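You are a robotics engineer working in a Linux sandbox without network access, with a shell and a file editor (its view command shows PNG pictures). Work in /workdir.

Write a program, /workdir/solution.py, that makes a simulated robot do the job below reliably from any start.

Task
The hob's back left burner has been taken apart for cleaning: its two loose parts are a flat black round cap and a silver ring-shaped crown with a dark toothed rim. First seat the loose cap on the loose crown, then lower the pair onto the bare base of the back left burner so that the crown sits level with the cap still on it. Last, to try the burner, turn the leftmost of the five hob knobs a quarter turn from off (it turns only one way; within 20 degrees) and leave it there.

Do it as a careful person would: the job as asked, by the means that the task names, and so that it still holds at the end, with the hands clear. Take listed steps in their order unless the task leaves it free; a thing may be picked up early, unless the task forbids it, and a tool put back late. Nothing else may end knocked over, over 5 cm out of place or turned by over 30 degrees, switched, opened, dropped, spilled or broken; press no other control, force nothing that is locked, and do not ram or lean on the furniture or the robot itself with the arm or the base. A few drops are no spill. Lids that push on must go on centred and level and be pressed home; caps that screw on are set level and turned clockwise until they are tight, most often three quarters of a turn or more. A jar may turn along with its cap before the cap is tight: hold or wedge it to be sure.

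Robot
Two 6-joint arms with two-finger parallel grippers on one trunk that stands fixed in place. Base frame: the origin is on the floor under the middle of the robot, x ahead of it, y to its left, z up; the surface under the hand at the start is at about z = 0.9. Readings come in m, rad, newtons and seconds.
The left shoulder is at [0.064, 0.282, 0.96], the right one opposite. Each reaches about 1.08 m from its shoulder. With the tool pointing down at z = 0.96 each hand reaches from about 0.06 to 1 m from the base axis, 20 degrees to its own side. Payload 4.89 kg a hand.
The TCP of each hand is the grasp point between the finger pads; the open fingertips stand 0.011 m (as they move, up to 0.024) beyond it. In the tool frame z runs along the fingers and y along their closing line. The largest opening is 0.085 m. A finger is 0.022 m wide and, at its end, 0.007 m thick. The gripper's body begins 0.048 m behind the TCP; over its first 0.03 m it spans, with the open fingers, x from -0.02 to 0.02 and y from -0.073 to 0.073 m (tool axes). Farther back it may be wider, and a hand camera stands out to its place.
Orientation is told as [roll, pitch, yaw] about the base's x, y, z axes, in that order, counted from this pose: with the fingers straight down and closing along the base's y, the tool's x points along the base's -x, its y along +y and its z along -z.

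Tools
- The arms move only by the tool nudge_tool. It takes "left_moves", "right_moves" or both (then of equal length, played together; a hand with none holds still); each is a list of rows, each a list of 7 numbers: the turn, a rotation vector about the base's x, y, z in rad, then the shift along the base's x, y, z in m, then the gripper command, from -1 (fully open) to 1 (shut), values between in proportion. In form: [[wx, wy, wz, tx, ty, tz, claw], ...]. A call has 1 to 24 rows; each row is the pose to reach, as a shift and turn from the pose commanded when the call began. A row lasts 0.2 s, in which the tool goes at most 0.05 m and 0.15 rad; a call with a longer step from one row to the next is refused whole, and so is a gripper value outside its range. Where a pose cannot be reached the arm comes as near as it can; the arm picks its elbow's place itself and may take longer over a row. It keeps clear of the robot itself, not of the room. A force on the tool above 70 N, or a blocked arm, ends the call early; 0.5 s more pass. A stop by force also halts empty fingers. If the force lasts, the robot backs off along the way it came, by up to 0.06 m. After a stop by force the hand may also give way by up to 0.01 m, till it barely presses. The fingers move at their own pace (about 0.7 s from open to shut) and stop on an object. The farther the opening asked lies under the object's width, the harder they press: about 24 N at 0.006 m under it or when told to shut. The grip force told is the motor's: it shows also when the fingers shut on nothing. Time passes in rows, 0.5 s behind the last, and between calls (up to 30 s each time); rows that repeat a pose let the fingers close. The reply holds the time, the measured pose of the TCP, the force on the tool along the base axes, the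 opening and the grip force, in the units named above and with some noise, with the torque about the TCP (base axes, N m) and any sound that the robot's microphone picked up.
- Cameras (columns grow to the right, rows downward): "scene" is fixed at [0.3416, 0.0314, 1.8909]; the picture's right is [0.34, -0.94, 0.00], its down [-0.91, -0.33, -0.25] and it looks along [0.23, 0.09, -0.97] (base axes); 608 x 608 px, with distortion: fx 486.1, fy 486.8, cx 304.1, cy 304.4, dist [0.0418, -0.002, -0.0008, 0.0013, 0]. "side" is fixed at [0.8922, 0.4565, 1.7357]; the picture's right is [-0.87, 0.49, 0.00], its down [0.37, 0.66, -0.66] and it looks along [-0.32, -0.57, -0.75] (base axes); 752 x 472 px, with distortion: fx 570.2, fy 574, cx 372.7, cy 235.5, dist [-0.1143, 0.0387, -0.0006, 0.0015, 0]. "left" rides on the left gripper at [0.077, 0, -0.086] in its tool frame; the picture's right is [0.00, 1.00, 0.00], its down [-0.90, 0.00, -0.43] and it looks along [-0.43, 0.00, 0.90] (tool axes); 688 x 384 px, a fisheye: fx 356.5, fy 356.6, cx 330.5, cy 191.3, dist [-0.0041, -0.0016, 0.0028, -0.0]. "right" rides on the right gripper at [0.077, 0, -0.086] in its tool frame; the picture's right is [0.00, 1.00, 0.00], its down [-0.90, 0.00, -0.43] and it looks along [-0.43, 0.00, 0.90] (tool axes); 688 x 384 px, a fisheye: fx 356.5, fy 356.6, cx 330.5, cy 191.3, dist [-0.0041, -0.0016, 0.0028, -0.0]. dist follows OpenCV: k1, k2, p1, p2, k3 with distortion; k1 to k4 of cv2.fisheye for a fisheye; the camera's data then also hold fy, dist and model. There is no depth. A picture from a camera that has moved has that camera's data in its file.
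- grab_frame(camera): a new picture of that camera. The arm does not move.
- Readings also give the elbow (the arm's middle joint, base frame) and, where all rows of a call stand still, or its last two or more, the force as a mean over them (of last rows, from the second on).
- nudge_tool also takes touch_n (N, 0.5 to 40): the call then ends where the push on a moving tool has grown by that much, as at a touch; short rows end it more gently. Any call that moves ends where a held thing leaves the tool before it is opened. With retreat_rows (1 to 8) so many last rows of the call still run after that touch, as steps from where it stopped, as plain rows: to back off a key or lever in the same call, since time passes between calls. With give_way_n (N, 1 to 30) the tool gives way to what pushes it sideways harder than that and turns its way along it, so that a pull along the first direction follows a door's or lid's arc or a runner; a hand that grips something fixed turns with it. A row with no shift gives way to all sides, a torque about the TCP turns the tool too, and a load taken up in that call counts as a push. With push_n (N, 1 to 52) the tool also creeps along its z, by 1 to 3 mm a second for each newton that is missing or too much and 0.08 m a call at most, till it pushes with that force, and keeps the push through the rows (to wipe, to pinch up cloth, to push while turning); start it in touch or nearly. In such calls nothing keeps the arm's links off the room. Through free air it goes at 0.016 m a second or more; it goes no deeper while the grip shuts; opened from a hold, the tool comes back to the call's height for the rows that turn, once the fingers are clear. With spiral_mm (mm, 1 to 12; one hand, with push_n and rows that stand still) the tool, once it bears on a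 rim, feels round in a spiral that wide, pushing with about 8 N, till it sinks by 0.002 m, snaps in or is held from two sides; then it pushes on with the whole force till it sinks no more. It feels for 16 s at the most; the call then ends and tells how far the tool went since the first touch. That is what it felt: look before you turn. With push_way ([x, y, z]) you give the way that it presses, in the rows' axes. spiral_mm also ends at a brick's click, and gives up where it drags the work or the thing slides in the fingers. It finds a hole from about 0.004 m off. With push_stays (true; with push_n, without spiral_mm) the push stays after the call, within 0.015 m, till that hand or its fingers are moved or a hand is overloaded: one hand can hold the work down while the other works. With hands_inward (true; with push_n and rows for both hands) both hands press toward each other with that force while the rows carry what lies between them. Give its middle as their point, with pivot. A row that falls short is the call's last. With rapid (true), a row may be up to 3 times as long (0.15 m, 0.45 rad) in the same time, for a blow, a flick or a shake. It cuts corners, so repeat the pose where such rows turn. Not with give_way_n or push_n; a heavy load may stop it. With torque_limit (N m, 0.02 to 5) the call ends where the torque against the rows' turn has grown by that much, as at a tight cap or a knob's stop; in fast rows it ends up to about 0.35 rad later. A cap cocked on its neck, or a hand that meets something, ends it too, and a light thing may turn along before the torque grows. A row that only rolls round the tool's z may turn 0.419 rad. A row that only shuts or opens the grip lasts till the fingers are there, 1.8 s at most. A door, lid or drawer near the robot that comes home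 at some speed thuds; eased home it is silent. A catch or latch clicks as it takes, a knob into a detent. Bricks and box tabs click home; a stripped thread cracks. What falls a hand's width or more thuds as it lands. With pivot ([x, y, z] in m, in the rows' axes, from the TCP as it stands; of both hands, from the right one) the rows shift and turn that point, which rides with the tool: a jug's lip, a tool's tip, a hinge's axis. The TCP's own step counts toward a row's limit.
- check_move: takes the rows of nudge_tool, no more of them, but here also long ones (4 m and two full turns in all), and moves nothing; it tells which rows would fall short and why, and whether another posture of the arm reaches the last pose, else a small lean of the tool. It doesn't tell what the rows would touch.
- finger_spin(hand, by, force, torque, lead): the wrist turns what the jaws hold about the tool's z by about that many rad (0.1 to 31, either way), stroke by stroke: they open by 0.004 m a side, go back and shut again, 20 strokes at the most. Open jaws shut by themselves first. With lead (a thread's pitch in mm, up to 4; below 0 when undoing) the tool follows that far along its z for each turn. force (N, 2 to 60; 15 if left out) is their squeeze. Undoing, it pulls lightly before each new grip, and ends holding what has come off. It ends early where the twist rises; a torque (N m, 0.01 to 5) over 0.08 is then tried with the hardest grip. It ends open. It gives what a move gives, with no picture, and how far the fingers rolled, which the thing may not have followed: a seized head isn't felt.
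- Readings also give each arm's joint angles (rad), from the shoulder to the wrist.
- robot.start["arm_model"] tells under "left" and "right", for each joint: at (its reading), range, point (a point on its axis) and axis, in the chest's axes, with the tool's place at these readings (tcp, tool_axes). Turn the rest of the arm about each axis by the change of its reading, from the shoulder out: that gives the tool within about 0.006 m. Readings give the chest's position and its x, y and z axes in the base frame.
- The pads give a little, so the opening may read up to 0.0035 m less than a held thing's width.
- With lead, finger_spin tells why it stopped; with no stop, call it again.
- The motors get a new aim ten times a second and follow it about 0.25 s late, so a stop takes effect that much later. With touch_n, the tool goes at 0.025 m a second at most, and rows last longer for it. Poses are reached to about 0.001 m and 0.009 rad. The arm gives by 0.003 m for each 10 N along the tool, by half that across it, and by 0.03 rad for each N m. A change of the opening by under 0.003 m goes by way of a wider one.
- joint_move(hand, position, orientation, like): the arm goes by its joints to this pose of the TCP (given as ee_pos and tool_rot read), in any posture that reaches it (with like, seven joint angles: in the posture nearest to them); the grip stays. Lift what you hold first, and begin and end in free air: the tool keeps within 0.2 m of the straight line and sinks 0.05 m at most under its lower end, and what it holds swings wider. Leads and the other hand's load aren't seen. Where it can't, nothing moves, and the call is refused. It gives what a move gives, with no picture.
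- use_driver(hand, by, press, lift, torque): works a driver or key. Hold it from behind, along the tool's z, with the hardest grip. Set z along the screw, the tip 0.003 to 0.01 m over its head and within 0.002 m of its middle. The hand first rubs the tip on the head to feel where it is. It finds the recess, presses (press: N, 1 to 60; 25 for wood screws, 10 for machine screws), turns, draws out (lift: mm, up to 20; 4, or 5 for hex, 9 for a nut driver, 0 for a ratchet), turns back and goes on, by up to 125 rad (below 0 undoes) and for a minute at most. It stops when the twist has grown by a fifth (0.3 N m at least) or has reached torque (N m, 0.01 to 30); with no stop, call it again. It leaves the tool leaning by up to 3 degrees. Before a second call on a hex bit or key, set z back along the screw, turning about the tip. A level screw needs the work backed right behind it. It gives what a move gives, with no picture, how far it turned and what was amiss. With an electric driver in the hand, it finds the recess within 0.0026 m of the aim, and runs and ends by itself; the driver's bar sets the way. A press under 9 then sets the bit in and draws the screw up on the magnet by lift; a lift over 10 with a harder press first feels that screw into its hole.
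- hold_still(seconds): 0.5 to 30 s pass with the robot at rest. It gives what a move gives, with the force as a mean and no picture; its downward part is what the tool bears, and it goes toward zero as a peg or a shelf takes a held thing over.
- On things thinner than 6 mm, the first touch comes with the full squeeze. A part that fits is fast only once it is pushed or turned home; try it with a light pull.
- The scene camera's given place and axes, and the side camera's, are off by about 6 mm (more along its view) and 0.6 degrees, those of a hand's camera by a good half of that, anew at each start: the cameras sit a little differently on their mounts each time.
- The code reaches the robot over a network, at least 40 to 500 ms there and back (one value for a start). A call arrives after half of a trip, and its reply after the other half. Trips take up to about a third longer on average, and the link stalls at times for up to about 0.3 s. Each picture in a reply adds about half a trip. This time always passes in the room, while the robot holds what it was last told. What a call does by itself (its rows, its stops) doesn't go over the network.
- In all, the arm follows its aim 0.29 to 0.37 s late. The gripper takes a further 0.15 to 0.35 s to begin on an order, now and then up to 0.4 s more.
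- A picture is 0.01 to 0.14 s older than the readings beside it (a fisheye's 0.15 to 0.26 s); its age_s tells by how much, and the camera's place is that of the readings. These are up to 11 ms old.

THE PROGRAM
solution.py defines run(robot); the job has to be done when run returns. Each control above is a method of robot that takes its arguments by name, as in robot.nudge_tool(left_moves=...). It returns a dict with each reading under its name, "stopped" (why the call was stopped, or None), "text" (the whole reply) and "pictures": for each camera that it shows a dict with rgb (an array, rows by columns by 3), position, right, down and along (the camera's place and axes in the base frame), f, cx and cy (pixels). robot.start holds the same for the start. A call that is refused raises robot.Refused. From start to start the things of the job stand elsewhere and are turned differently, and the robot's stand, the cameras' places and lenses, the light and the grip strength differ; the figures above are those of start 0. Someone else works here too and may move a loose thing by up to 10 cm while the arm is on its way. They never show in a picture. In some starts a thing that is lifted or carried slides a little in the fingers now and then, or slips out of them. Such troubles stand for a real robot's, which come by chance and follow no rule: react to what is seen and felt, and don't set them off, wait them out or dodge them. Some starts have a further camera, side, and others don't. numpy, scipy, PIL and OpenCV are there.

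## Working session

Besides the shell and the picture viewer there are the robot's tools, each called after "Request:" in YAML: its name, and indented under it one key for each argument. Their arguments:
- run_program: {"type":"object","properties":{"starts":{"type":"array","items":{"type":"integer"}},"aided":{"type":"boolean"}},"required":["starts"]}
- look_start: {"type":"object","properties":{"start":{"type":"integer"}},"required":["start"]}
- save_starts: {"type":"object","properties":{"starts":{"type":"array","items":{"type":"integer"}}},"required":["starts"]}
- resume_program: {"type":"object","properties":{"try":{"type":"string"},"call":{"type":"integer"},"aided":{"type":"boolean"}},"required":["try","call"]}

Start 0 reads:
time: 0.0
left_ee_pos: [0.5734, 0.3017, 1.1823]
left_tool_rot: [0.0, 0.0, 0.0]
left_wrist_force: [-0.1, -0.4, 0.4]
left_wrist_torque: [0.03, 0.0, 0.01]
left_opening: 0.0852
left_gripper_force: 0.1
left_joint angles: [-0.031, 0.045, 0.0, 1.422, 1.47, 1.571, -0.03]
left_elbow: [0.079, 0.4113, 1.3841]
right_ee_pos: [0.4444, -0.1665, 1.2189]
right_tool_rot: [0.0, -0.002, 0.0]
right_wrist_force: [-0.4, -0.8, 0.4]
right_wrist_torque: [0.0, -0.01, 0.03]
right_opening: 0.0851
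right_gripper_force: 0.1
right_joint angles: [0.288, -0.103, 0.0, 1.475, 1.372, 1.571, 0.288]
right_elbow: [0.0152, -0.4254, 1.3821]
chest position: [0.0, 0.0002, 0.96]
chest axes: [[1.0, 0.0, 0.0], [0.0, 1.0, 0.0], [0.0, 0.0, 1.0]]
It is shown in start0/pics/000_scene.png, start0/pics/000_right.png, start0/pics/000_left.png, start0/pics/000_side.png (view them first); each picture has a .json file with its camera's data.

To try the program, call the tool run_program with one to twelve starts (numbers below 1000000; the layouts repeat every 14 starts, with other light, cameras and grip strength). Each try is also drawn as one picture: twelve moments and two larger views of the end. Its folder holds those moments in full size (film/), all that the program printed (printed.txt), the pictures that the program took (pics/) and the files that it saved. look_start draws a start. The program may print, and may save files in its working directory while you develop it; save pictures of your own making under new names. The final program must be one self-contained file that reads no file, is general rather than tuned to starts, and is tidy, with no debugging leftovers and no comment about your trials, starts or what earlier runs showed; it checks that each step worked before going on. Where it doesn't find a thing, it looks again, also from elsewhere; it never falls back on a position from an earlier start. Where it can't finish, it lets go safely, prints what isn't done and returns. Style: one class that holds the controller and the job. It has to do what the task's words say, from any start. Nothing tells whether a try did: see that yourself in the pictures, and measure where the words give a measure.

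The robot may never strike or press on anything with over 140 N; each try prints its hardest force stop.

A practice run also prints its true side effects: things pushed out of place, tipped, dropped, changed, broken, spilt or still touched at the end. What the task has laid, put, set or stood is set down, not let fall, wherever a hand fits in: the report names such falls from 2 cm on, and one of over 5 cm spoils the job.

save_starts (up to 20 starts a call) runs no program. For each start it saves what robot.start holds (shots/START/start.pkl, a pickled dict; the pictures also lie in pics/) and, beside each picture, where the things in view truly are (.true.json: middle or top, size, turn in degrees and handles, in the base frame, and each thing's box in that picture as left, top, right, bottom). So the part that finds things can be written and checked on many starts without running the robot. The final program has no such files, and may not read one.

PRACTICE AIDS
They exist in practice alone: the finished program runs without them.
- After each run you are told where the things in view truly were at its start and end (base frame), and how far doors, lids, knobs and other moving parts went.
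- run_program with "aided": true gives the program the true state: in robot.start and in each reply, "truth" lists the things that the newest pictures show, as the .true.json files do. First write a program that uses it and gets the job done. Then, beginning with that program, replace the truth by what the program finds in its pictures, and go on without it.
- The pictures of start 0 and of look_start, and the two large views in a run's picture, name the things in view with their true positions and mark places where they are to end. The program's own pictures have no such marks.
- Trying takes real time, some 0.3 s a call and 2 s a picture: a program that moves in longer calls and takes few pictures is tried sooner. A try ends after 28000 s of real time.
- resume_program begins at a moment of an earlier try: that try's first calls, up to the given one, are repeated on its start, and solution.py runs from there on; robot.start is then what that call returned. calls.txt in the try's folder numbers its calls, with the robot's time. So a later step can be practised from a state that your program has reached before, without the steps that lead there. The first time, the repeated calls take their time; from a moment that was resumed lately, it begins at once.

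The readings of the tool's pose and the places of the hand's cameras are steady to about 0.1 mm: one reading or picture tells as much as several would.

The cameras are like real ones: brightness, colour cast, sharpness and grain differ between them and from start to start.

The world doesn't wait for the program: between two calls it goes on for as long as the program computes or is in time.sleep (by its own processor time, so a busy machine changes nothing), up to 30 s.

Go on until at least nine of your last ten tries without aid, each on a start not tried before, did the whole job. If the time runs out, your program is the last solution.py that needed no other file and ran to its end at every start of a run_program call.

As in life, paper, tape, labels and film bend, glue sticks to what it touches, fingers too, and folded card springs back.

```bash
cd /workdir; ls -laR . | head -50; cat start0/pics/*.json; nproc; python3 -c "import cv2, scipy, numpy, sys; print(cv2.__version__, scipy.__version__, numpy.__version__, sys.version)"
```

```text
.:
total 16
drwxr-xr-x  4 agent agent 4096 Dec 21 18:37 .
drwxr-xr-x 22 root  root  4096 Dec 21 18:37 ..
drwxr-xr-x  2 agent agent 4096 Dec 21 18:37 pics
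drwxr-xr-x  3 agent agent 4096 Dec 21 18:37 start0

./pics:
total 8
drwxr-xr-x 2 agent agent 4096 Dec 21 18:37 .
drwxr-xr-x 4 agent agent 4096 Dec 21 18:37 ..

./start0:
total 12
drwxr-xr-x 3 agent agent 4096 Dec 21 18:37 .
drwxr-xr-x 4 agent agent 4096 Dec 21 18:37 ..
drwxr-xr-x 2 agent agent 4096 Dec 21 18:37 pics

./start0/pics:
total 1896
drwxr-xr-x 2 agent agent   4096 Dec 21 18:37 .
drwxr-xr-x 3 agent agent   4096 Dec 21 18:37 ..
-rw-r--r-- 1 agent agent    270 Jan  1  1970 000_left.json
-rw-r--r-- 1 agent agent 396721 Jan  1  1970 000_left.png
-rw-r--r-- 1 agent agent    272 Jan  1  1970 000_right.json
-rw-r--r-- 1 agent agent 378726 Jan  1  1970 000_right.png
-rw-r--r-- 1 agent agent    275 Jan  1  1970 000_scene.json
-rw-r--r-- 1 agent agent 571889 Jan  1  1970 000_scene.png
-rw-r--r-- 1 agent agent    274 Jan  1  1970 000_side.json
-rw-r--r-- 1 agent agent 561271 Jan  1  1970 000_side.png
{"position": [0.496, 0.3011, 1.2687], "right": [-0.0009, 1.0, -0.0012], "down": [0.9027, 0.0015, 0.4302], "along": [0.4302, -0.0007, -0.9027], "f": 356.5, "cx": 330.5, "cy": 191.3, "fy": 356.6, "dist": [-0.0041, -0.0016, 0.0028, -0.0], "model": "fisheye", "age_s": 0.17}{"position": [0.3681, -0.1663, 1.3041], "right": [-0.0009, 1.0, -0.0005], "down": [0.9024, 0.001, 0.4309], "along": [0.4309, -0.0001, -0.9024], "f": 356.5, "cx": 330.5, "cy": 191.3, "fy": 356.6, "dist": [-0.0041, -0.0016, 0.0028, -0.0], "model": "fisheye", "age_s": 0.202}{"position": [0.3416, 0.0314, 1.8909], "right": [0.3428, -0.9394, 0.0], "down": [-0.9098, -0.332, -0.2492], "along": [0.2341, 0.0854, -0.9684], "f": 486.1, "cx": 304.1, "cy": 304.4, "fy": 486.8, "dist": [0.0418, -0.002, -0.0008, 0.0013, 0], "model": "radial", "age_s": 0.103}{"position": [0.8922, 0.4565, 1.7357], "right": [-0.8717, 0.49, 0.0], "down":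 [0.3693, 0.6569, -0.6573], "along": [-0.3221, -0.573, -0.7536], "f": 570.2, "cx": 372.7, "cy": 235.5, "fy": 574.0, "dist": [-0.1143, 0.0387, -0.0006, 0.0015, 0], "model": "radial", "age_s": 0.107}2
4.12.0 1.16.1 2.3.5 3.13.15 (main, Aug  5 2026, 12:25:43) [GCC 15.3.0]
```

View /workdir/start0/pics/000_scene.png

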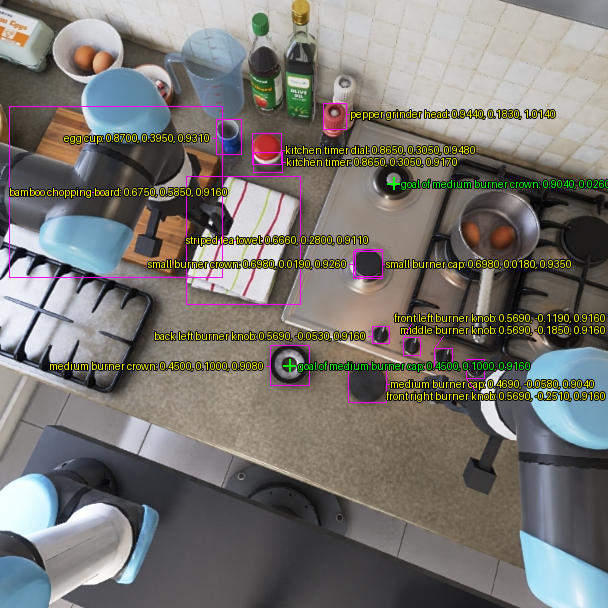

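View /workdir/start0/pics/000_right.png

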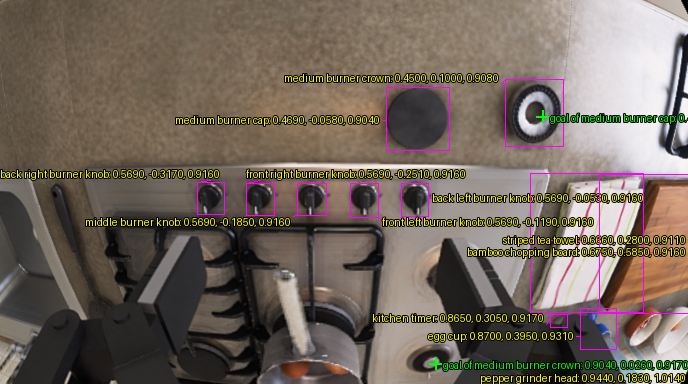

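View /workdir/start0/pics/000_left.png

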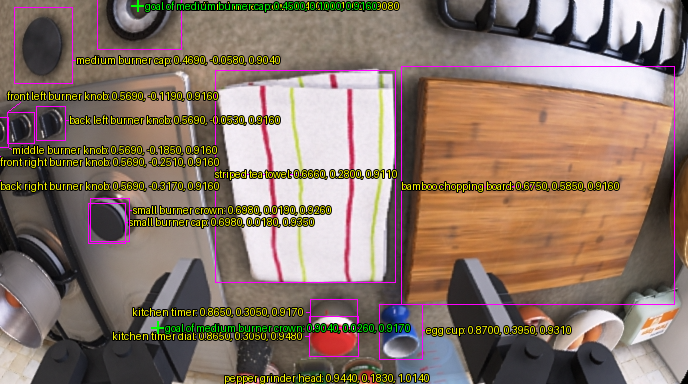

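View /workdir/start0/pics/000_side.png

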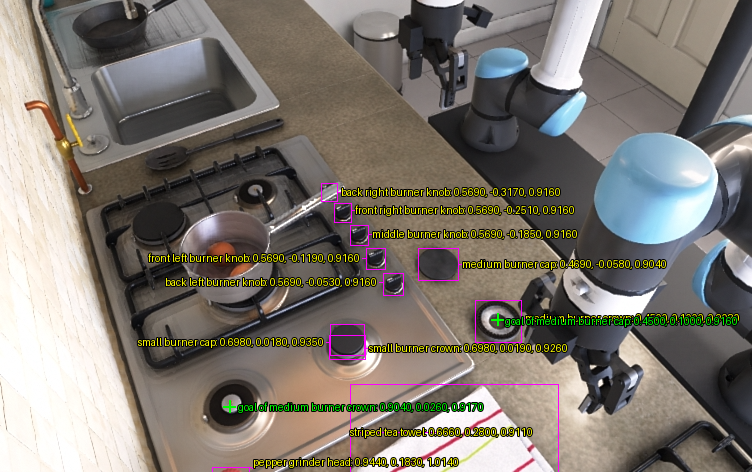

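Request:
save_starts:
  starts: [0,1,2,3,4,5,6,7,8,9,10,11,12,13,14,15,16,17,18,19]

```text
shots/0: start.pkl, pics/000_scene.true.json, pics/000_right.true.json, pics/000_left.true.json, pics/000_side.true.json
shots/1: start.pkl, pics/000_scene.true.json, pics/000_right.true.json, pics/000_left.true.json, pics/000_side.true.json
shots/2: start.pkl, pics/000_scene.true.json, pics/000_right.true.json, pics/000_left.true.json, pics/000_side.true.json
shots/3: start.pkl, pics/000_scene.true.json, pics/000_right.true.json, pics/000_left.true.json, pics/000_side.true.json
shots/4: start.pkl, pics/000_scene.true.json, pics/000_right.true.json, pics/000_left.true.json, pics/000_side.true.json
shots/5: start.pkl, pics/000_scene.true.json, pics/000_right.true.json, pics/000_left.true.json, pics/000_side.true.json
shots/6: start.pkl, pics/000_scene.true.json, pics/000_right.true.json, pics/000_left.true.json, pics/000_side.true.json
shots/7: start.pkl, pics/000_scene.true.json, pics/000_right.true.json, pics/000_left.true.json, pics/000_side.true.json
shots/8: start.pkl, pics/000_scene.true.json, pics/000_right.true.json, pics/000_left.true.json, pics/000_side.true.json
shots/9: start.pkl, pics/000_scene.true.json, pics/000_right.true.json, pics/000_left.true.json, pics/000_side.true.json
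shots/10: start.pkl, pics/000_scene.true.json, pics/000_right.true.json, pics/000_left.true.json, pics/000_side.true.json
shots/11: start.pkl, pics/000_scene.true.json, pics/000_right.true.json, pics/000_left.true.json, pics/000_side.true.json
shots/12: start.pkl, pics/000_scene.true.json, pics/000_right.true.json, pics/000_left.true.json, pics/000_side.true.json
shots/13: start.pkl, pics/000_scene.true.json, pics/000_right.true.json, pics/000_left.true.json, pics/000_side.true.json
shots/14: start.pkl, pics/000_scene.true.json, pics/000_right.true.json, pics/000_left.true.json, pics/000_side.true.json
shots/15: start.pkl, pics/000_scene.true.json, pics/000_right.true.json, pics/000_left.true.json, pics/000_side.true.json
shots/16: start.pkl, pics/000_scene.true.json, pics/000_right.true.json, pics/000_left.true.json, pics/000_side.true.json
shots/17: start.pkl, pics/000_scene.true.json, pics/000_right.true.json, pics/000_left.true.json, pics/000_side.true.json
shots/18: start.pkl, pics/000_scene.true.json, pics/000_right.true.json, pics/000_left.true.json, pics/000_side.true.json
shots/19: start.pkl, pics/000_scene.true.json, pics/000_right.true.json, pics/000_left.true.json, pics/000_side.true.json
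```

```bash
cd /workdir; ls shots/0 shots/0/pics; cat shots/0/pics/000_scene.true.json; echo; python3 -c "
import pickle
d=pickle.load(open('shots/0/start.pkl','rb'))
for k,v in d.items():
    if k=='pictures':
        for c,p in v.items(): print(c,{a:(b if a!='rgb' else b.shape) for a,b in p.items()})
    else: print(repr(k),':',v)
"
```

```text
shots/0:
pics
start.pkl

shots/0/pics:
000_left.json
000_left.png
000_left.true.json
000_right.json
000_right.png
000_right.true.json
000_scene.json
000_scene.png
000_scene.true.json
000_side.json
000_side.png
000_side.true.json
{"time_s": 0.0, "things": [{"name": "medium burner cap", "centre": [0.469, -0.058, 0.904], "size": [0.076, 0.076, 0.008], "yaw": 27.0, "tilt": 0, "foot_top_z": [0.9, 0.908], "box": [348, 364, 386, 402]}, {"name": "back left burner crown", "top": [0.45, 0.1, 0.916], "size": [0.076, 0.076], "yaw": -90.0}, {"name": "medium burner crown", "centre": [0.45, 0.1, 0.908], "size": [0.079, 0.075, 0.016], "yaw": -90.0, "tilt": 0, "foot_top_z": [0.9, 0.916], "box": [270, 345, 309, 385]}, {"name": "back left burner knob", "centre": [0.569, -0.053, 0.916], "handles": [[0.569, -0.053, 0.926]], "moves": "turns", "axis": [0.0, 0.0, 1.0], "pivot": [0.569, -0.053, 0.905], "now": 0.0, "shut_open": [0.0, 150.0], "box": [372, 326, 389, 343]}, {"name": "striped tea towel", "centre": [0.666, 0.28, 0.911], "corners": [[0.786, 0.2, 0.904], [0.791, 0.367, 0.912], [0.538, 0.364, 0.903], [0.551, 0.188, 0.918]], "top_z": 0.925, "box": [186, 176, 300, 304]}, {"name": "middle burner knob", "centre": [0.569, -0.185, 0.916], "handles": [[0.569, -0.185, 0.926]], "moves": "turns", "axis": [0.0, 0.0, 1.0], "pivot": [0.569, -0.185, 0.905], "now": 0.0, "shut_open": [0.0, 150.0], "box": [434, 348, 452, 366]}, {"name": "front left burner knob",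 "centre": [0.569, -0.119, 0.916], "handles": [[0.569, -0.119, 0.926]], "moves": "turns", "axis": [0.0, 0.0, 1.0], "pivot": [0.569, -0.119, 0.905], "now": 0.0, "shut_open": [0.0, 150.0], "box": [403, 337, 420, 355]}, {"name": "front right burner knob", "centre": [0.569, -0.251, 0.916], "handles": [[0.569, -0.251, 0.926]], "moves": "turns", "axis": [0.0, 0.0, 1.0], "pivot": [0.569, -0.251, 0.905], "now": 0.0, "shut_open": [0.0, 150.0], "box": [466, 359, 484, 378]}, {"name": "back right burner knob", "centre": [0.569, -0.317, 0.916], "handles": [[0.569, -0.317, 0.926]], "moves": "turns", "axis": [0.0, 0.0, 1.0], "pivot": [0.569, -0.317, 0.905], "now": 0.0, "shut_open": [0.0, 150.0]}, {"name": "kitchen timer dial", "centre": [0.865, 0.305, 0.948], "moves": "turns", "axis": [0.0, 0.0, -1.0], "pivot": [0.865, 0.305, 0.939], "now": 0.0, "shut_open": [0.0, 355.0], "box": [252, 133, 281, 164]}, {"name": "kitchen timer", "centre": [0.865, 0.305, 0.917], "size": [0.062, 0.062, 0.034], "yaw": -75.0, "tilt": 0, "foot_top_z": [0.9, 0.934], "box": [253, 152, 282, 172]}, {"name": "small burner cap", "centre": [0.698, 0.018, 0.935], "size": [0.055, 0.055, 0.008], "yaw": -90.0, "tilt": 0, "foot_top_z": [0.931, 0.939], "box": [355, 249, 382, 276]}, {"name": "bamboo chopping board", "centre": [0.675, 0.585, 0.916], "size": [0.38, 0.28, 0.032], "yaw": -88.0, "tilt": 0, "foot_top_z": [0.9, 0.932], "box": [9, 106, 222, 277]}, {"name": "small burner crown", "centre": [0.698, 0.019, 0.926], "size": [0.059, 0.056, 0.016], "yaw": -90.0, "tilt": 0, "foot_top_z": [0.917, 0.934], "box": [353, 251, 382, 278]}, {"name": "egg cup", "centre": [0.87, 0.395, 0.931], "size": [0.05, 0.05, 0.062], "yaw": -90.0, "tilt": 0, "foot_top_z": [0.9, 0.962], "box": [216, 119, 241, 154]}, {"name": "pepper grinder head",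 "centre": [0.944, 0.183, 1.014], "handles": [[0.944, 0.183, 1.015]], "moves": "turns", "axis": [0.0, 0.0, 1.0], "pivot": [0.944, 0.183, 0.999], "now": 0.0, "shut_open": [0.0, 360.0], "box": [323, 103, 346, 129]}]}
'stopped' : None
'text' : time: 0.0
left_ee_pos: [0.5734, 0.3017, 1.1823]
left_tool_rot: [0.0, 0.0, 0.0]
left_wrist_force: [-0.1, -0.4, 0.4]
left_wrist_torque: [0.03, 0.0, 0.01]
left_opening: 0.0852
left_gripper_force: 0.1
left_joint angles: [-0.031, 0.045, 0.0, 1.422, 1.47, 1.571, -0.03]
left_elbow: [0.079, 0.4113, 1.3841]
right_ee_pos: [0.4444, -0.1665, 1.2189]
right_tool_rot: [0.0, -0.002, 0.0]
right_wrist_force: [-0.4, -0.8, 0.4]
right_wrist_torque: [0.0, -0.01, 0.03]
right_opening: 0.0851
right_gripper_force: 0.1
right_joint angles: [0.288, -0.103, 0.0, 1.475, 1.372, 1.571, 0.288]
right_elbow: [0.0152, -0.4254, 1.3821]
chest position: [0.0, 0.0002, 0.96]
chest axes: [[1.0, 0.0, 0.0], [0.0, 1.0, 0.0], [0.0, 0.0, 1.0]]
'time' : 0.0
'left_ee_pos' : [0.5734, 0.3017, 1.1823]
'left_tool_rot' : [0.0, 0.0, 0.0]
'left_wrist_force' : [-0.1, -0.4, 0.4]
'left_wrist_torque' : [0.03, 0.0, 0.01]
'left_opening' : 0.0852
'left_gripper_force' : 0.1
'left_joint angles' : [-0.031, 0.045, 0.0, 1.422, 1.47, 1.571, -0.03]
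'left_elbow' : [0.079, 0.4113, 1.3841]
'right_ee_pos' : [0.4444, -0.1665, 1.2189]
'right_tool_rot' : [0.0, -0.002, 0.0]
'right_wrist_force' : [-0.4, -0.8, 0.4]
'right_wrist_torque' : [0.0, -0.01, 0.03]
'right_opening' : 0.0851
'right_gripper_force' : 0.1
'right_joint angles' : [0.288, -0.103, 0.0, 1.475, 1.372, 1.571, 0.288]
'right_elbow' : [0.0152, -0.4254, 1.3821]
'chest position' : [0.0, 0.0002, 0.96]
'chest axes' : [[1.0, 0.0, 0.0], [0.0, 1.0, 0.0], [0.0, 0.0, 1.0]]
scene {'position': array([0.3416, 0.0314, 1.8909]), 'right': array([ 0.3428, -0.9394,  0.    ]), 'down': array([-0.9098, -0.332 , -0.2492]), 'along': array([ 0.2341,  0.0854, -0.9684]), 'f': 486.1, 'cx': 304.1, 'cy': 304.4, 'fy': 486.8, 'dist': array([ 0.0418, -0.002 , -0.0008,  0.0013,  0.    ]), 'model': 'radial', 'age_s': 0.103, 'rgb': (608, 608, 3)}
right {'position': array([ 0.3681, -0.1663,  1.3041]), 'right': array([-9.e-04,  1.e+00, -5.e-04]), 'down': array([0.9024, 0.001 , 0.4309]), 'along': array([ 4.309e-01, -1.000e-04, -9.024e-01]), 'f': 356.5, 'cx': 330.5, 'cy': 191.3, 'fy': 356.6, 'dist': array([-0.0041, -0.0016,  0.0028, -0.    ]), 'model': 'fisheye', 'age_s': 0.202, 'rgb': (384, 688, 3)}
left {'position': array([0.496 , 0.3011, 1.2687]), 'right': array([-9.0e-04,  1.0e+00, -1.2e-03]), 'down': array([0.9027, 0.0015, 0.4302]), 'along': array([ 4.302e-01, -7.000e-04, -9.027e-01]), 'f': 356.5, 'cx': 330.5, 'cy': 191.3, 'fy': 356.6, 'dist': array([-0.0041, -0.0016,  0.0028, -0.    ]), 'model': 'fisheye', 'age_s': 0.17, 'rgb': (384, 688, 3)}
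side {'position': array([0.8922, 0.4565, 1.7357]), 'right': array([-0.8717,  0.49  ,  0.    ]), 'down': array([ 0.3693,  0.6569, -0.6573]), 'along': array([-0.3221, -0.573 , -0.7536]), 'f': 570.2, 'cx': 372.7, 'cy': 235.5, 'fy': 574.0, 'dist': array([-0.1143,  0.0387, -0.0006,  0.0015,  0.    ]), 'model': 'radial', 'age_s': 0.107, 'rgb': (472, 752, 3)}
'arm_model' : {'left': {'at': [-0.03054, 0.04573, 0.0, 1.42297, 1.46904, 1.57045, -0.03037], 'range': [[-2.96706, 2.96706], [-1.65806, 1.95477], [0.0, 0.0], [0.03491, 2.86234], [-1.15192, 4.76475], [-2.96706, 2.96706], [-3.05433, 3.05433]], 'point': [[0.06, 0.42, 0.0], [0.0642, 0.2821, 0.0], [0.0642, 0.2821, 0.0], [0.0797, 0.4136, 0.4246], [0.4695, 0.4255, 0.4645], [0.4733, 0.2986, 0.4645], [0.5733, 0.3016, 0.3645]], 'axis': [[0.0, 0.0, -1.0], [-0.0306, 0.9995, 0.0], [0.0, 0.0, 0.0], [-0.0306, 0.9995, 0.0], [0.0306, -0.9995, 0.0], [0.9995, 0.0306, 0.0003], [-0.0003, 0.0003, 1.0]], 'slides': [False, False, False, False, False, False, False], 'tcp': [0.5734, 0.3016, 0.2225], 'tool_axes': [[-1.0, -0.0002, -0.0003], [-0.0002, 1.0, -0.0003], [0.0003, -0.0003, -1.0]]}, 'right': {'at': [0.28815, -0.10385, 0.0, 1.47445, 1.37235, 1.57097, 0.28798], 'range': [[-2.96706, 2.96706], [-1.65806, 1.95477], [0.0, 0.0], [0.03491, 2.86234], [-1.15192, 4.76475], [-2.96706, 2.96706], [-3.05433, 3.05433]], 'point': [[0.06, -0.42, 0.0], [0.0208, -0.2877, 0.0], [0.0208, -0.2877, 0.0], [0.0158, -0.4258, 0.4227], [0.3841, -0.3166, 0.5006], [0.348, -0.1949, 0.5006], [0.4441, -0.1664, 0.4008]], 'axis': [[0.0, 0.0, 1.0], [-0.2841, 0.9588, 0.0], [0.0, 0.0, 0.0], [-0.2841, 0.9588, 0.0], [0.2841, -0.9588, 0.0], [-0.9588, -0.2841, -0.0017], [0.0017, 0.0003, -1.0]], 'slides': [False, False, False, False, False, False, False], 'tcp': [0.4443, -0.1664, 0.2588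], 'tool_axes': [[-1.0, -0.0002, -0.0017], [-0.0002, 1.0, 0.0003], [0.0017, 0.0003, -1.0]]}}
```

```bash
cd /workdir; cat > summ.py <<'E'
import pickle, json, glob, sys, numpy as np
for s in [int(a) for a in sys.argv[1:]]:
    d=pickle.load(open(f'shots/{s}/start.pkl','rb'))
    th={}
    for f in glob.glob(f'shots/{s}/pics/*.true.json'):
        for t in json.load(open(f))['things']: th[t['name']]=t
    print('==',s,list(d['pictures']),d['left_ee_pos'],d['right_ee_pos'],d['chest position'],d['left_tool_rot'],d['right_tool_rot'])
    print('   scene',d['pictures']['scene']['position'],d['pictures']['scene']['rgb'].shape,d['pictures']['scene']['f'],d['pictures']['left']['rgb'].shape,d['pictures']['left']['f'],d['pictures']['left']['model'])
    for n,t in sorted(th.items()):
        if 'burner' in n and ('knob' not in n or 'back' in n): print('  ',n,t.get('centre',t.get('top')),t.get('size'),t.get('yaw'),t.get('tilt'),t.get('foot_top_z'),t.get('axis'),t.get('shut_open'))
    print('   others',[n for n in th if 'burner' not in n])
E
python3 summ.py $(seq 0 19)
```

```text
== 0 ['scene', 'right', 'left', 'side'] [0.5734, 0.3017, 1.1823] [0.4444, -0.1665, 1.2189] [0.0, 0.0002, 0.96] [0.0, 0.0, 0.0] [0.0, -0.002, 0.0]
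   scene [0.3416 0.0314 1.8909] (608, 608, 3) 486.1 (384, 688, 3) 356.5 fisheye
   back left burner crown [0.45, 0.1, 0.916] [0.076, 0.076] -90.0 None None None None
   back left burner knob [0.569, -0.053, 0.916] None None None None [0.0, 0.0, 1.0] [0.0, 150.0]
   back right burner knob [0.569, -0.317, 0.916] None None None None [0.0, 0.0, 1.0] [0.0, 150.0]
   medium burner cap [0.469, -0.058, 0.904] [0.076, 0.076, 0.008] 27.0 0 [0.9, 0.908] None None
   medium burner crown [0.45, 0.1, 0.908] [0.079, 0.075, 0.016] -90.0 0 [0.9, 0.916] None None
   small burner cap [0.698, 0.018, 0.935] [0.055, 0.055, 0.008] -90.0 0 [0.931, 0.939] None None
   small burner crown [0.698, 0.019, 0.926] [0.059, 0.056, 0.016] -90.0 0 [0.917, 0.934] None None
   others ['striped tea towel', 'kitchen timer dial', 'kitchen timer', 'bamboo chopping board', 'egg cup', 'pepper grinder head']
== 1 ['scene', 'right', 'left', 'side'] [0.3786, 0.0855, 1.2344] [0.4749, -0.2981, 1.2482] [0.0001, 0.0001, 0.9601] [0.0, 0.0, 0.0] [0.0, 0.0, 0.0]
   scene [ 0.0624 -0.1139  2.1914] (608, 608, 3) 743.1 (384, 688, 3) 356.5 fisheye
   back left burner crown [0.45, 0.05, 0.916] [0.076, 0.076] -90.0 None None None None
   back left burner knob [0.569, -0.103, 0.916] None None None None [0.0, 0.0, 1.0] [0.0, 150.0]
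   back right burner knob [0.569, -0.367, 0.916] None None None None [0.0, 0.0, 1.0] [0.0, 150.0]
   medium burner cap [0.418, -0.118, 0.904] [0.076, 0.076, 0.008] -145.0 0 [0.9, 0.908] None None
   medium burner crown [0.45, 0.05, 0.908] [0.079, 0.075, 0.016] -90.0 0 [0.9, 0.916] None None
   others ['small saucepan', 'egg']
== 2 ['scene', 'right', 'left', 'side'] [0.4286, 0.2032, 1.2576] [0.5343, -0.1699, 1.188] [0.0001, 0.0, 0.96] [0.0, 0.0, 0.0] [0.0, 0.0, 0.0]
   scene [ 0.4168 -0.0044  1.9096] (608, 608, 3) 711.8 (384, 688, 3) 356.5 fisheye
   back left burner crown [0.45, 0.15, 0.916] [0.076, 0.076] -90.0 None None None None
   back left burner knob [0.569, -0.003, 0.916] None None None None [0.0, 0.0, 1.0] [0.0, 150.0]
   back right burner knob [0.569, -0.267, 0.916] None None None None [0.0, 0.0, 1.0] [0.0, 150.0]
   medium burner cap [0.486, -0.014, 0.904] [0.076, 0.076, 0.008] -83.0 0 [0.9, 0.908] None None
   medium burner crown [0.45, 0.15, 0.908] [0.079, 0.075, 0.016] -90.0 0 [0.9, 0.916] None None
   small burner cap [0.699, 0.068, 0.935] [0.055, 0.055, 0.008] -90.0 0 [0.931, 0.939] None None
   small burner crown [0.699, 0.068, 0.926] [0.059, 0.056, 0.016] -90.0 0 [0.917, 0.934] None None
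   wok burner cap [0.803, -0.136, 0.932] [0.128, 0.128, 0.008] -90.0 0 [0.928, 0.936] None None
   wok burner crown [0.803, -0.136, 0.924] [0.131, 0.125, 0.013] -90.0 0 [0.917, 0.931] None None
   others ['small saucepan', 'egg', 'centre pan support']
== 3 ['scene', 'right', 'left', 'side'] [0.4954, 0.2628, 1.2335] [0.5174, -0.216, 1.1783] [-0.0001, 0.0001, 0.9601] [0.0, 0.0, 0.0] [0.0, 0.0, 0.0]
   scene [0.1785 0.0377 1.8761] (608, 608, 3) 486.0 (384, 688, 3) 356.5 fisheye
   back left burner crown [0.45, 0.1, 0.916] [0.076, 0.076] -90.0 None None None None
   back left burner knob [0.569, -0.053, 0.916] None None None None [0.0, 0.0, 1.0] [0.0, 150.0]
   back right burner knob [0.569, -0.317, 0.916] None None None None [0.0, 0.0, 1.0] [0.0, 150.0]
   medium burner cap [0.385, -0.034, 0.904] [0.076, 0.076, 0.008] -90.0 0 [0.9, 0.908] None None
   medium burner crown [0.45, 0.1, 0.908] [0.079, 0.075, 0.016] -90.0 0 [0.9, 0.916] None None
   small burner cap [0.699, 0.018, 0.935] [0.055, 0.055, 0.008] -90.0 0 [0.931, 0.939] None None
   wok burner cap [0.803, -0.186, 0.932] [0.128, 0.128, 0.008] -90.0 0 [0.928, 0.936] None None
   wok burner crown [0.803, -0.186, 0.924] [0.131, 0.125, 0.013] -90.0 0 [0.917, 0.931] None None
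   others ['small saucepan', 'egg', 'striped tea towel', 'centre pan support']
== 4 ['scene', 'right', 'left', 'side'] [0.3717, 0.1115, 1.2413] [0.4395, -0.1788, 1.2318] [0.0001, 0.0, 0.9598] [0.0, 0.0, 0.0] [0.0, -0.002, 0.0]
   scene [ 0.3063 -0.1466  1.8983] (608, 608, 3) 567.4 (384, 688, 3) 356.5 fisheye
   back left burner crown [0.45, 0.1, 0.916] [0.076, 0.076] -90.0 None None None None
   back left burner knob [0.569, -0.053, 0.916] None None None None [0.0, 0.0, 1.0] [0.0, 150.0]
   back right burner knob [0.569, -0.317, 0.916] None None None None [0.0, 0.0, 1.0] [0.0, 150.0]
   medium burner cap [0.409, -0.095, 0.904] [0.076, 0.076, 0.008] -90.0 0 [0.9, 0.908] None None
   medium burner crown [0.45, 0.1, 0.908] [0.079, 0.075, 0.016] -90.0 0 [0.9, 0.916] None None
   small burner cap [0.698, 0.018, 0.935] [0.055, 0.055, 0.008] -90.0 0 [0.931, 0.939] None None
   small burner crown [0.698, 0.019, 0.926] [0.059, 0.056, 0.016] -90.0 0 [0.917, 0.934] None None
   others ['small saucepan', 'egg']
== 5 ['scene', 'right', 'left', 'side'] [0.4176, 0.225, 1.2845] [0.4568, -0.1277, 1.1777] [0.0, -0.0, 0.96] [0.0, 0.0, 0.0] [0.0, -0.002, 0.0]
   scene [0.4564 0.0815 1.9039] (608, 608, 3) 509.4 (384, 688, 3) 356.5 fisheye
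   back left burner crown [0.5, 0.15, 0.916] [0.076, 0.076] -90.0 None None None None
   back left burner knob [0.619, -0.003, 0.916] None None None None [0.0, 0.0, 1.0] [0.0, 150.0]
   back right burner knob [0.619, -0.267, 0.916] None None None None [0.0, 0.0, 1.0] [0.0, 150.0]
   medium burner cap [0.521, -0.069, 0.904] [0.076, 0.076, 0.008] -7.0 0 [0.9, 0.908] None None
   medium burner crown [0.5, 0.15, 0.908] [0.079, 0.075, 0.016] -90.0 0 [0.9, 0.916] None None
   small burner cap [0.748, 0.068, 0.935] [0.055, 0.055, 0.008] -90.0 0 [0.931, 0.939] None None
   small burner crown [0.748, 0.069, 0.926] [0.059, 0.056, 0.016] -90.0 0 [0.917, 0.934] None None
   others ['small saucepan', 'egg']
== 6 ['scene', 'right', 'left', 'side'] [0.4894, 0.2733, 1.2325] [0.442, -0.1716, 1.2443] [0.0, -0.0002, 0.96] [0.0, 0.0, 0.0] [0.0, 0.0, 0.0]
   scene [0.4491 0.1765 1.9219] (608, 608, 3) 512.9 (384, 688, 3) 356.5 fisheye
   back left burner crown [0.45, 0.15, 0.916] [0.076, 0.076] -90.0 None None None None
   back left burner knob [0.569, -0.003, 0.916] None None None None [0.0, 0.0, 1.0] [0.0, 150.0]
   back right burner knob [0.569, -0.267, 0.916] None None None None [0.0, 0.0, 1.0] [0.0, 150.0]
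   medium burner cap [0.411, -0.028, 0.904] [0.076, 0.076, 0.008] -12.0 0 [0.9, 0.908] None None
   medium burner crown [0.45, 0.15, 0.908] [0.079, 0.075, 0.016] -90.0 0 [0.9, 0.916] None None
   small burner cap [0.699, 0.068, 0.935] [0.055, 0.055, 0.008] -90.0 0 [0.931, 0.939] None None
   small burner crown [0.699, 0.068, 0.926] [0.059, 0.056, 0.016] -90.0 0 [0.917, 0.934] None None
   others ['striped tea towel', 'small saucepan']
== 7 ['scene', 'right', 'left', 'side'] [0.4501, 0.1495, 1.243] [0.3655, -0.1301, 1.259] [-0.0001, 0.0, 0.9602] [0.0, 0.0, 0.0] [0.0, 0.0, 0.0]
   scene [ 0.3595 -0.0388  1.8929] (608, 608, 3) 544.1 (384, 688, 3) 356.5 fisheye
   back left burner crown [0.45, 0.1, 0.916] [0.076, 0.076] -90.0 None None None None
   back left burner knob [0.569, -0.053, 0.916] None None None None [0.0, 0.0, 1.0] [0.0, 150.0]
   back right burner knob [0.569, -0.317, 0.916] None None None None [0.0, 0.0, 1.0] [0.0, 150.0]
   medium burner cap [0.479, -0.057, 0.904] [0.076, 0.076, 0.008] -139.0 0 [0.9, 0.908] None None
   medium burner crown [0.45, 0.1, 0.908] [0.079, 0.075, 0.016] -90.0 0 [0.9, 0.916] None None
   small burner cap [0.698, 0.018, 0.935] [0.055, 0.055, 0.008] -90.0 0 [0.931, 0.939] None None
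   small burner crown [0.698, 0.019, 0.926] [0.059, 0.056, 0.016] -90.0 0 [0.917, 0.934] None None
   others ['striped tea towel']
== 8 ['scene', 'right', 'left', 'side'] [0.5065, 0.2402, 1.2122] [0.5156, -0.2194, 1.1998] [0.0001, 0.0001, 0.96] [0.0, 0.0, 0.0] [0.0, 0.0, 0.0]
   scene [ 0.3625 -0.1559  1.9052] (608, 608, 3) 585.6 (384, 688, 3) 356.5 fisheye
   back left burner crown [0.45, 0.15, 0.916] [0.076, 0.076] -90.0 None None None None
   back left burner knob [0.569, -0.003, 0.916] None None None None [0.0, 0.0, 1.0] [0.0, 150.0]
   back right burner knob [0.569, -0.267, 0.916] None None None None [0.0, 0.0, 1.0] [0.0, 150.0]
   medium burner cap [0.412, 0.001, 0.904] [0.076, 0.076, 0.008] -61.0 0 [0.9, 0.908] None None
   medium burner crown [0.45, 0.15, 0.908] [0.079, 0.075, 0.016] -90.0 0 [0.9, 0.916] None None
   small burner cap [0.699, 0.068, 0.935] [0.055, 0.055, 0.008] -90.0 0 [0.931, 0.939] None None
   small burner crown [0.699, 0.068, 0.926] [0.059, 0.056, 0.016] -90.0 0 [0.917, 0.934] None None
   wok burner cap [0.803, -0.136, 0.932] [0.128, 0.128, 0.008] -90.0 0 [0.928, 0.936] None None
   wok burner crown [0.803, -0.136, 0.924] [0.131, 0.125, 0.013] -90.0 0 [0.917, 0.931] None None
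   others ['striped tea towel', 'small saucepan', 'egg']
== 9 ['scene', 'right', 'left', 'side'] [0.4506, 0.1483, 1.2385] [0.4213, -0.2178, 1.2827] [-0.0001, -0.0001, 0.9599] [0.0, 0.0, 0.0] [0.0, 0.0, 0.0]
   scene [ 0.4001 -0.0862  1.9454] (608, 608, 3) 576.3 (384, 688, 3) 356.5 fisheye
   back left burner crown [0.4, 0.1, 0.916] [0.076, 0.076] -90.0 None None None None
   back left burner knob [0.519, -0.053, 0.916] None None None None [0.0, 0.0, 1.0] [0.0, 150.0]
   back right burner knob [0.519, -0.317, 0.916] None None None None [0.0, 0.0, 1.0] [0.0, 150.0]
   medium burner cap [0.34, -0.012, 0.904] [0.076, 0.076, 0.008] -2.0 0 [0.9, 0.908] None None
   medium burner crown [0.4, 0.1, 0.908] [0.079, 0.075, 0.016] -90.0 0 [0.9, 0.916] None None
   small burner cap [0.649, 0.018, 0.935] [0.055, 0.055, 0.008] -90.0 0 [0.931, 0.939] None None
   small burner crown [0.649, 0.018, 0.926] [0.059, 0.056, 0.016] -90.0 0 [0.917, 0.934] None None
   others ['striped tea towel', 'small saucepan']
== 10 ['scene', 'right', 'left', 'side'] [0.3765, 0.0937, 1.2802] [0.4296, -0.2003, 1.2453] [-0.0001, -0.0, 0.9602] [0.0, 0.0, 0.0] [0.0, 0.0, 0.0]
   scene [ 0.3824 -0.0978  1.9293] (608, 608, 3) 512.6 (384, 688, 3) 356.5 fisheye
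   back left burner crown [0.45, 0.05, 0.916] [0.076, 0.076] -90.0 None None None None
   back left burner knob [0.569, -0.103, 0.916] None None None None [0.0, 0.0, 1.0] [0.0, 150.0]
   back right burner knob [0.569, -0.367, 0.916] None None None None [0.0, 0.0, 1.0] [0.0, 150.0]
   medium burner cap [0.4, -0.179, 0.904] [0.076, 0.076, 0.008] 29.0 0 [0.9, 0.908] None None
   medium burner crown [0.45, 0.05, 0.908] [0.079, 0.075, 0.016] -90.0 0 [0.9, 0.916] None None
   small burner cap [0.698, -0.032, 0.935] [0.055, 0.055, 0.008] -90.0 0 [0.931, 0.939] None None
   others []
== 11 ['scene', 'right', 'left', 'side'] [0.5133, 0.2256, 1.1891] [0.5024, -0.2478, 1.2387] [0.0, 0.0001, 0.9602] [0.0, 0.0, 0.0] [0.0, 0.0, 0.0]
   scene [ 0.3205 -0.0094  1.9213] (608, 608, 3) 465.7 (384, 688, 3) 356.5 fisheye
   back left burner crown [0.5, 0.1, 0.916] [0.076, 0.076] -90.0 None None None None
   back left burner knob [0.619, -0.053, 0.916] None None None None [0.0, 0.0, 1.0] [0.0, 150.0]
   back right burner knob [0.619, -0.317, 0.916] None None None None [0.0, 0.0, 1.0] [0.0, 150.0]
   medium burner cap [0.421, -0.121, 0.904] [0.076, 0.076, 0.008] 103.0 0 [0.9, 0.908] None None
   medium burner crown [0.5, 0.1, 0.908] [0.079, 0.075, 0.016] -90.0 0 [0.9, 0.916] None None
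   small burner cap [0.748, 0.018, 0.935] [0.055, 0.055, 0.008] -90.0 0 [0.931, 0.939] None None
   small burner crown [0.748, 0.019, 0.926] [0.059, 0.056, 0.016] -90.0 0 [0.917, 0.934] None None
   others ['striped tea towel', 'small saucepan']
== 12 ['scene', 'right', 'left', 'side'] [0.4401, 0.176, 1.2448] [0.5569, -0.2052, 1.1816] [-0.0, -0.0, 0.96] [0.0, 0.0, 0.0] [0.0, 0.0, 0.0]
   scene [ 0.3276 -0.0522  1.9403] (608, 608, 3) 453.1 (384, 688, 3) 356.5 fisheye
   back left burner crown [0.45, 0.15, 0.916] [0.076, 0.076] -90.0 None None None None
   back left burner knob [0.569, -0.003, 0.916] None None None None [0.0, 0.0, 1.0] [0.0, 150.0]
   back right burner knob [0.569, -0.267, 0.916] None None None None [0.0, 0.0, 1.0] [0.0, 150.0]
   medium burner cap [0.373, -0.105, 0.904] [0.076, 0.076, 0.008] -121.0 0 [0.9, 0.908] None None
   medium burner crown [0.45, 0.15, 0.908] [0.079, 0.075, 0.016] -90.0 0 [0.9, 0.916] None None
   small burner cap [0.699, 0.068, 0.935] [0.055, 0.055, 0.008] -90.0 0 [0.931, 0.939] None None
   wok burner cap [0.803, -0.136, 0.932] [0.128, 0.128, 0.008] -90.0 0 [0.928, 0.936] None None
   wok burner crown [0.803, -0.136, 0.924] [0.131, 0.125, 0.013] -90.0 0 [0.917, 0.931] None None
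   others ['small saucepan', 'egg', 'centre pan support', 'right pan support']
== 13 ['scene', 'right', 'left', 'side'] [0.3778, 0.0883, 1.2239] [0.5, -0.2533, 1.2308] [-0.0, -0.0001, 0.96] [0.0, 0.0, 0.0] [0.0, 0.0, 0.0]
   scene [ 0.3663 -0.1316  1.9592] (608, 608, 3) 563.2 (384, 688, 3) 356.5 fisheye
   back left burner crown [0.45, 0.05, 0.916] [0.076, 0.076] -90.0 None None None None
   back left burner knob [0.569, -0.103, 0.916] None None None None [0.0, 0.0, 1.0] [0.0, 150.0]
   back right burner knob [0.569, -0.367, 0.916] None None None None [0.0, 0.0, 1.0] [0.0, 150.0]
   medium burner cap [0.344, -0.131, 0.904] [0.076, 0.076, 0.008] -136.0 0 [0.9, 0.908] None None
   medium burner crown [0.45, 0.05, 0.908] [0.079, 0.075, 0.016] -90.0 0 [0.9, 0.916] None None
   small burner cap [0.698, -0.032, 0.935] [0.055, 0.055, 0.008] -90.0 0 [0.931, 0.939] None None
   small burner crown [0.698, -0.032, 0.926] [0.059, 0.056, 0.016] -90.0 0 [0.917, 0.934] None None
   wok burner cap [0.803, -0.236, 0.932] [0.128, 0.128, 0.008] -90.0 0 [0.928, 0.936] None None
   wok burner crown [0.803, -0.236, 0.924] [0.131, 0.125, 0.013] -90.0 0 [0.917, 0.931] None None
   others ['small saucepan', 'egg', 'centre pan support']
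== 14 ['scene', 'right', 'left', 'side'] [0.4307, 0.1988, 1.2527] [0.5488, -0.2258, 1.1821] [0.0001, 0.0001, 0.9599] [0.0, 0.0, 0.0] [0.0, 0.0, 0.0]
   scene [ 0.3481 -0.032   1.8931] (608, 608, 3) 522.1 (384, 688, 3) 356.5 fisheye
   back left burner crown [0.45, 0.1, 0.916] [0.076, 0.076] -90.0 None None None None
   back left burner knob [0.569, -0.053, 0.916] None None None None [0.0, 0.0, 1.0] [0.0, 150.0]
   back right burner knob [0.569, -0.317, 0.916] None None None None [0.0, 0.0, 1.0] [0.0, 150.0]
   medium burner cap [0.469, -0.058, 0.904] [0.076, 0.076, 0.008] 27.0 0 [0.9, 0.908] None None
   medium burner crown [0.45, 0.1, 0.908] [0.079, 0.075, 0.016] -90.0 0 [0.9, 0.916] None None
   small burner cap [0.699, 0.018, 0.935] [0.055, 0.055, 0.008] -90.0 0 [0.931, 0.939] None None
   small burner crown [0.699, 0.018, 0.926] [0.059, 0.056, 0.016] -90.0 0 [0.917, 0.934] None None
   wok burner cap [0.803, -0.186, 0.932] [0.128, 0.128, 0.008] -90.0 0 [0.928, 0.936] None None
   wok burner crown [0.803, -0.186, 0.924] [0.131, 0.125, 0.013] -90.0 0 [0.917, 0.931] None None
   others ['small saucepan', 'egg', 'centre pan support']
== 15 ['scene', 'right', 'left', 'side'] [0.3676, 0.1241, 1.2603] [0.5539, -0.3502, 1.1876] [-0.0001, -0.0002, 0.9601] [0.0, 0.0, 0.0] [0.0, 0.0, 0.0]
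   scene [ 0.2932 -0.0517  1.9036] (608, 608, 3) 459.1 (384, 688, 3) 356.5 fisheye
   back left burner crown [0.45, 0.05, 0.916] [0.076, 0.076] -90.0 None None None None
   back left burner knob [0.569, -0.103, 0.916] None None None None [0.0, 0.0, 1.0] [0.0, 150.0]
   back right burner knob [0.569, -0.367, 0.916] None None None None [0.0, 0.0, 1.0] [0.0, 150.0]
   medium burner cap [0.418, -0.118, 0.904] [0.076, 0.076, 0.008] -145.0 0 [0.9, 0.908] None None
   medium burner crown [0.45, 0.05, 0.908] [0.079, 0.075, 0.016] -90.0 0 [0.9, 0.916] None None
   small burner cap [0.698, -0.032, 0.935] [0.055, 0.055, 0.008] -90.0 0 [0.931, 0.939] None None
   wok burner cap [0.804, -0.236, 0.932] [0.128, 0.128, 0.008] -90.0 0 [0.928, 0.936] None None
   wok burner crown [0.804, -0.235, 0.924] [0.131, 0.125, 0.013] -90.0 0 [0.917, 0.931] None None
   others ['small saucepan', 'egg', 'right pan support', 'centre pan support']
== 16 ['scene', 'right', 'left', 'side'] [0.4729, 0.3012, 1.204] [0.4473, -0.1584, 1.2232] [-0.0001, 0.0001, 0.9601] [0.0, 0.0, 0.0] [0.0, -0.002, 0.0]
   scene [ 0.4844 -0.1563  1.8811] (608, 608, 3) 558.8 (384, 688, 3) 356.5 fisheye
   back left burner crown [0.45, 0.15, 0.916] [0.076, 0.076] -90.0 None None None None
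   back left burner knob [0.569, -0.003, 0.916] None None None None [0.0, 0.0, 1.0] [0.0, 150.0]
   back right burner knob [0.569, -0.267, 0.916] None None None None [0.0, 0.0, 1.0] [0.0, 150.0]
   medium burner cap [0.486, -0.014, 0.904] [0.076, 0.076, 0.008] -83.0 0 [0.9, 0.908] None None
   medium burner crown [0.45, 0.15, 0.908] [0.079, 0.075, 0.016] -90.0 0 [0.9, 0.916] None None
   small burner cap [0.698, 0.068, 0.935] [0.055, 0.055, 0.008] -90.0 0 [0.931, 0.939] None None
   small burner crown [0.698, 0.069, 0.926] [0.059, 0.056, 0.016] -90.0 0 [0.917, 0.934] None None
   others ['striped tea towel', 'small saucepan', 'egg']
== 17 ['scene', 'right', 'left', 'side'] [0.5075, 0.2384, 1.1996] [0.3663, -0.1279, 1.2709] [0.0001, -0.0001, 0.9599] [0.0, 0.0, 0.0] [0.0, 0.0, 0.0]
   scene [0.0563 0.1723 2.1994] (608, 608, 3) 804.4 (384, 688, 3) 356.5 fisheye
   back left burner crown [0.45, 0.1, 0.916] [0.076, 0.076] -90.0 None None None None
   back left burner knob [0.569, -0.053, 0.916] None None None None [0.0, 0.0, 1.0] [0.0, 150.0]
   medium burner cap [0.385, -0.034, 0.904] [0.076, 0.076, 0.008] -90.0 0 [0.9, 0.908] None None
   medium burner crown [0.45, 0.1, 0.908] [0.079, 0.075, 0.016] -90.0 0 [0.9, 0.916] None None
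   small burner cap [0.699, 0.018, 0.935] [0.055, 0.055, 0.008] -90.0 0 [0.931, 0.939] None None
   small burner crown [0.699, 0.018, 0.926] [0.059, 0.056, 0.016] -90.0 0 [0.917, 0.934] None None
   others ['striped tea towel', 'top narrow unit drawer', 'kitchen timer dial']
== 18 ['scene', 'right', 'left', 'side'] [0.5216, 0.2056, 1.2102] [0.3615, -0.1406, 1.2711] [-0.0001, 0.0, 0.9601] [0.0, 0.0, 0.0] [0.004, 0.0, 0.0]
   scene [0.4411 0.0618 1.936 ] (608, 608, 3) 487.6 (384, 688, 3) 356.5 fisheye
   back left burner crown [0.45, 0.1, 0.916] [0.076, 0.076] -90.0 None None None None
   back left burner knob [0.569, -0.053, 0.916] None None None None [0.0, 0.0, 1.0] [0.0, 150.0]
   back right burner knob [0.569, -0.317, 0.916] None None None None [0.0, 0.0, 1.0] [0.0, 150.0]
   medium burner cap [0.409, -0.095, 0.904] [0.076, 0.076, 0.008] -90.0 0 [0.9, 0.908] None None
   medium burner crown [0.45, 0.1, 0.908] [0.079, 0.075, 0.016] -90.0 0 [0.9, 0.916] None None
   small burner cap [0.698, 0.018, 0.935] [0.055, 0.055, 0.008] -90.0 0 [0.931, 0.939] None None
   small burner crown [0.698, 0.019, 0.926] [0.059, 0.056, 0.016] -90.0 0 [0.917, 0.934] None None
   others ['striped tea towel', 'kitchen timer dial']
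== 19 ['scene', 'right', 'left', 'side'] [0.4794, 0.2905, 1.2174] [0.3605, -0.1438, 1.2749] [-0.0001, 0.0, 0.96] [0.0, 0.0, 0.0] [0.003, 0.0, 0.0]
   scene [0.4931 0.109  1.9086] (608, 608, 3) 474.3 (384, 688, 3) 356.5 fisheye
   back left burner crown [0.5, 0.15, 0.916] [0.076, 0.076] -90.0 None None None None
   back left burner knob [0.619, -0.003, 0.916] None None None None [0.0, 0.0, 1.0] [0.0, 150.0]
   medium burner cap [0.521, -0.069, 0.904] [0.076, 0.076, 0.008] -7.0 0 [0.9, 0.908] None None
   medium burner crown [0.5, 0.15, 0.908] [0.079, 0.075, 0.016] -90.0 0 [0.9, 0.916] None None
   small burner cap [0.748, 0.068, 0.935] [0.055, 0.055, 0.008] -90.0 0 [0.931, 0.939] None None
   others ['striped tea towel']
```

```bash
cd /workdir; mkdir -p my; python3 -c "
from PIL import Image
import numpy as np
for k,r in enumerate([range(0,6),range(6,12),range(12,18)]):
    W=Image.new('RGB',(608*3,608*2))
    for i,s in enumerate(r):
        im=Image.open(f'shots/{s}/pics/000_scene.png'); W.paste(im.resize((608,608)) if im.size!=(608,608) else im,((i%3)*608,(i//3)*608))
    W.save(f'my/scene{k}.png')
"
```

```text
(no output)
```

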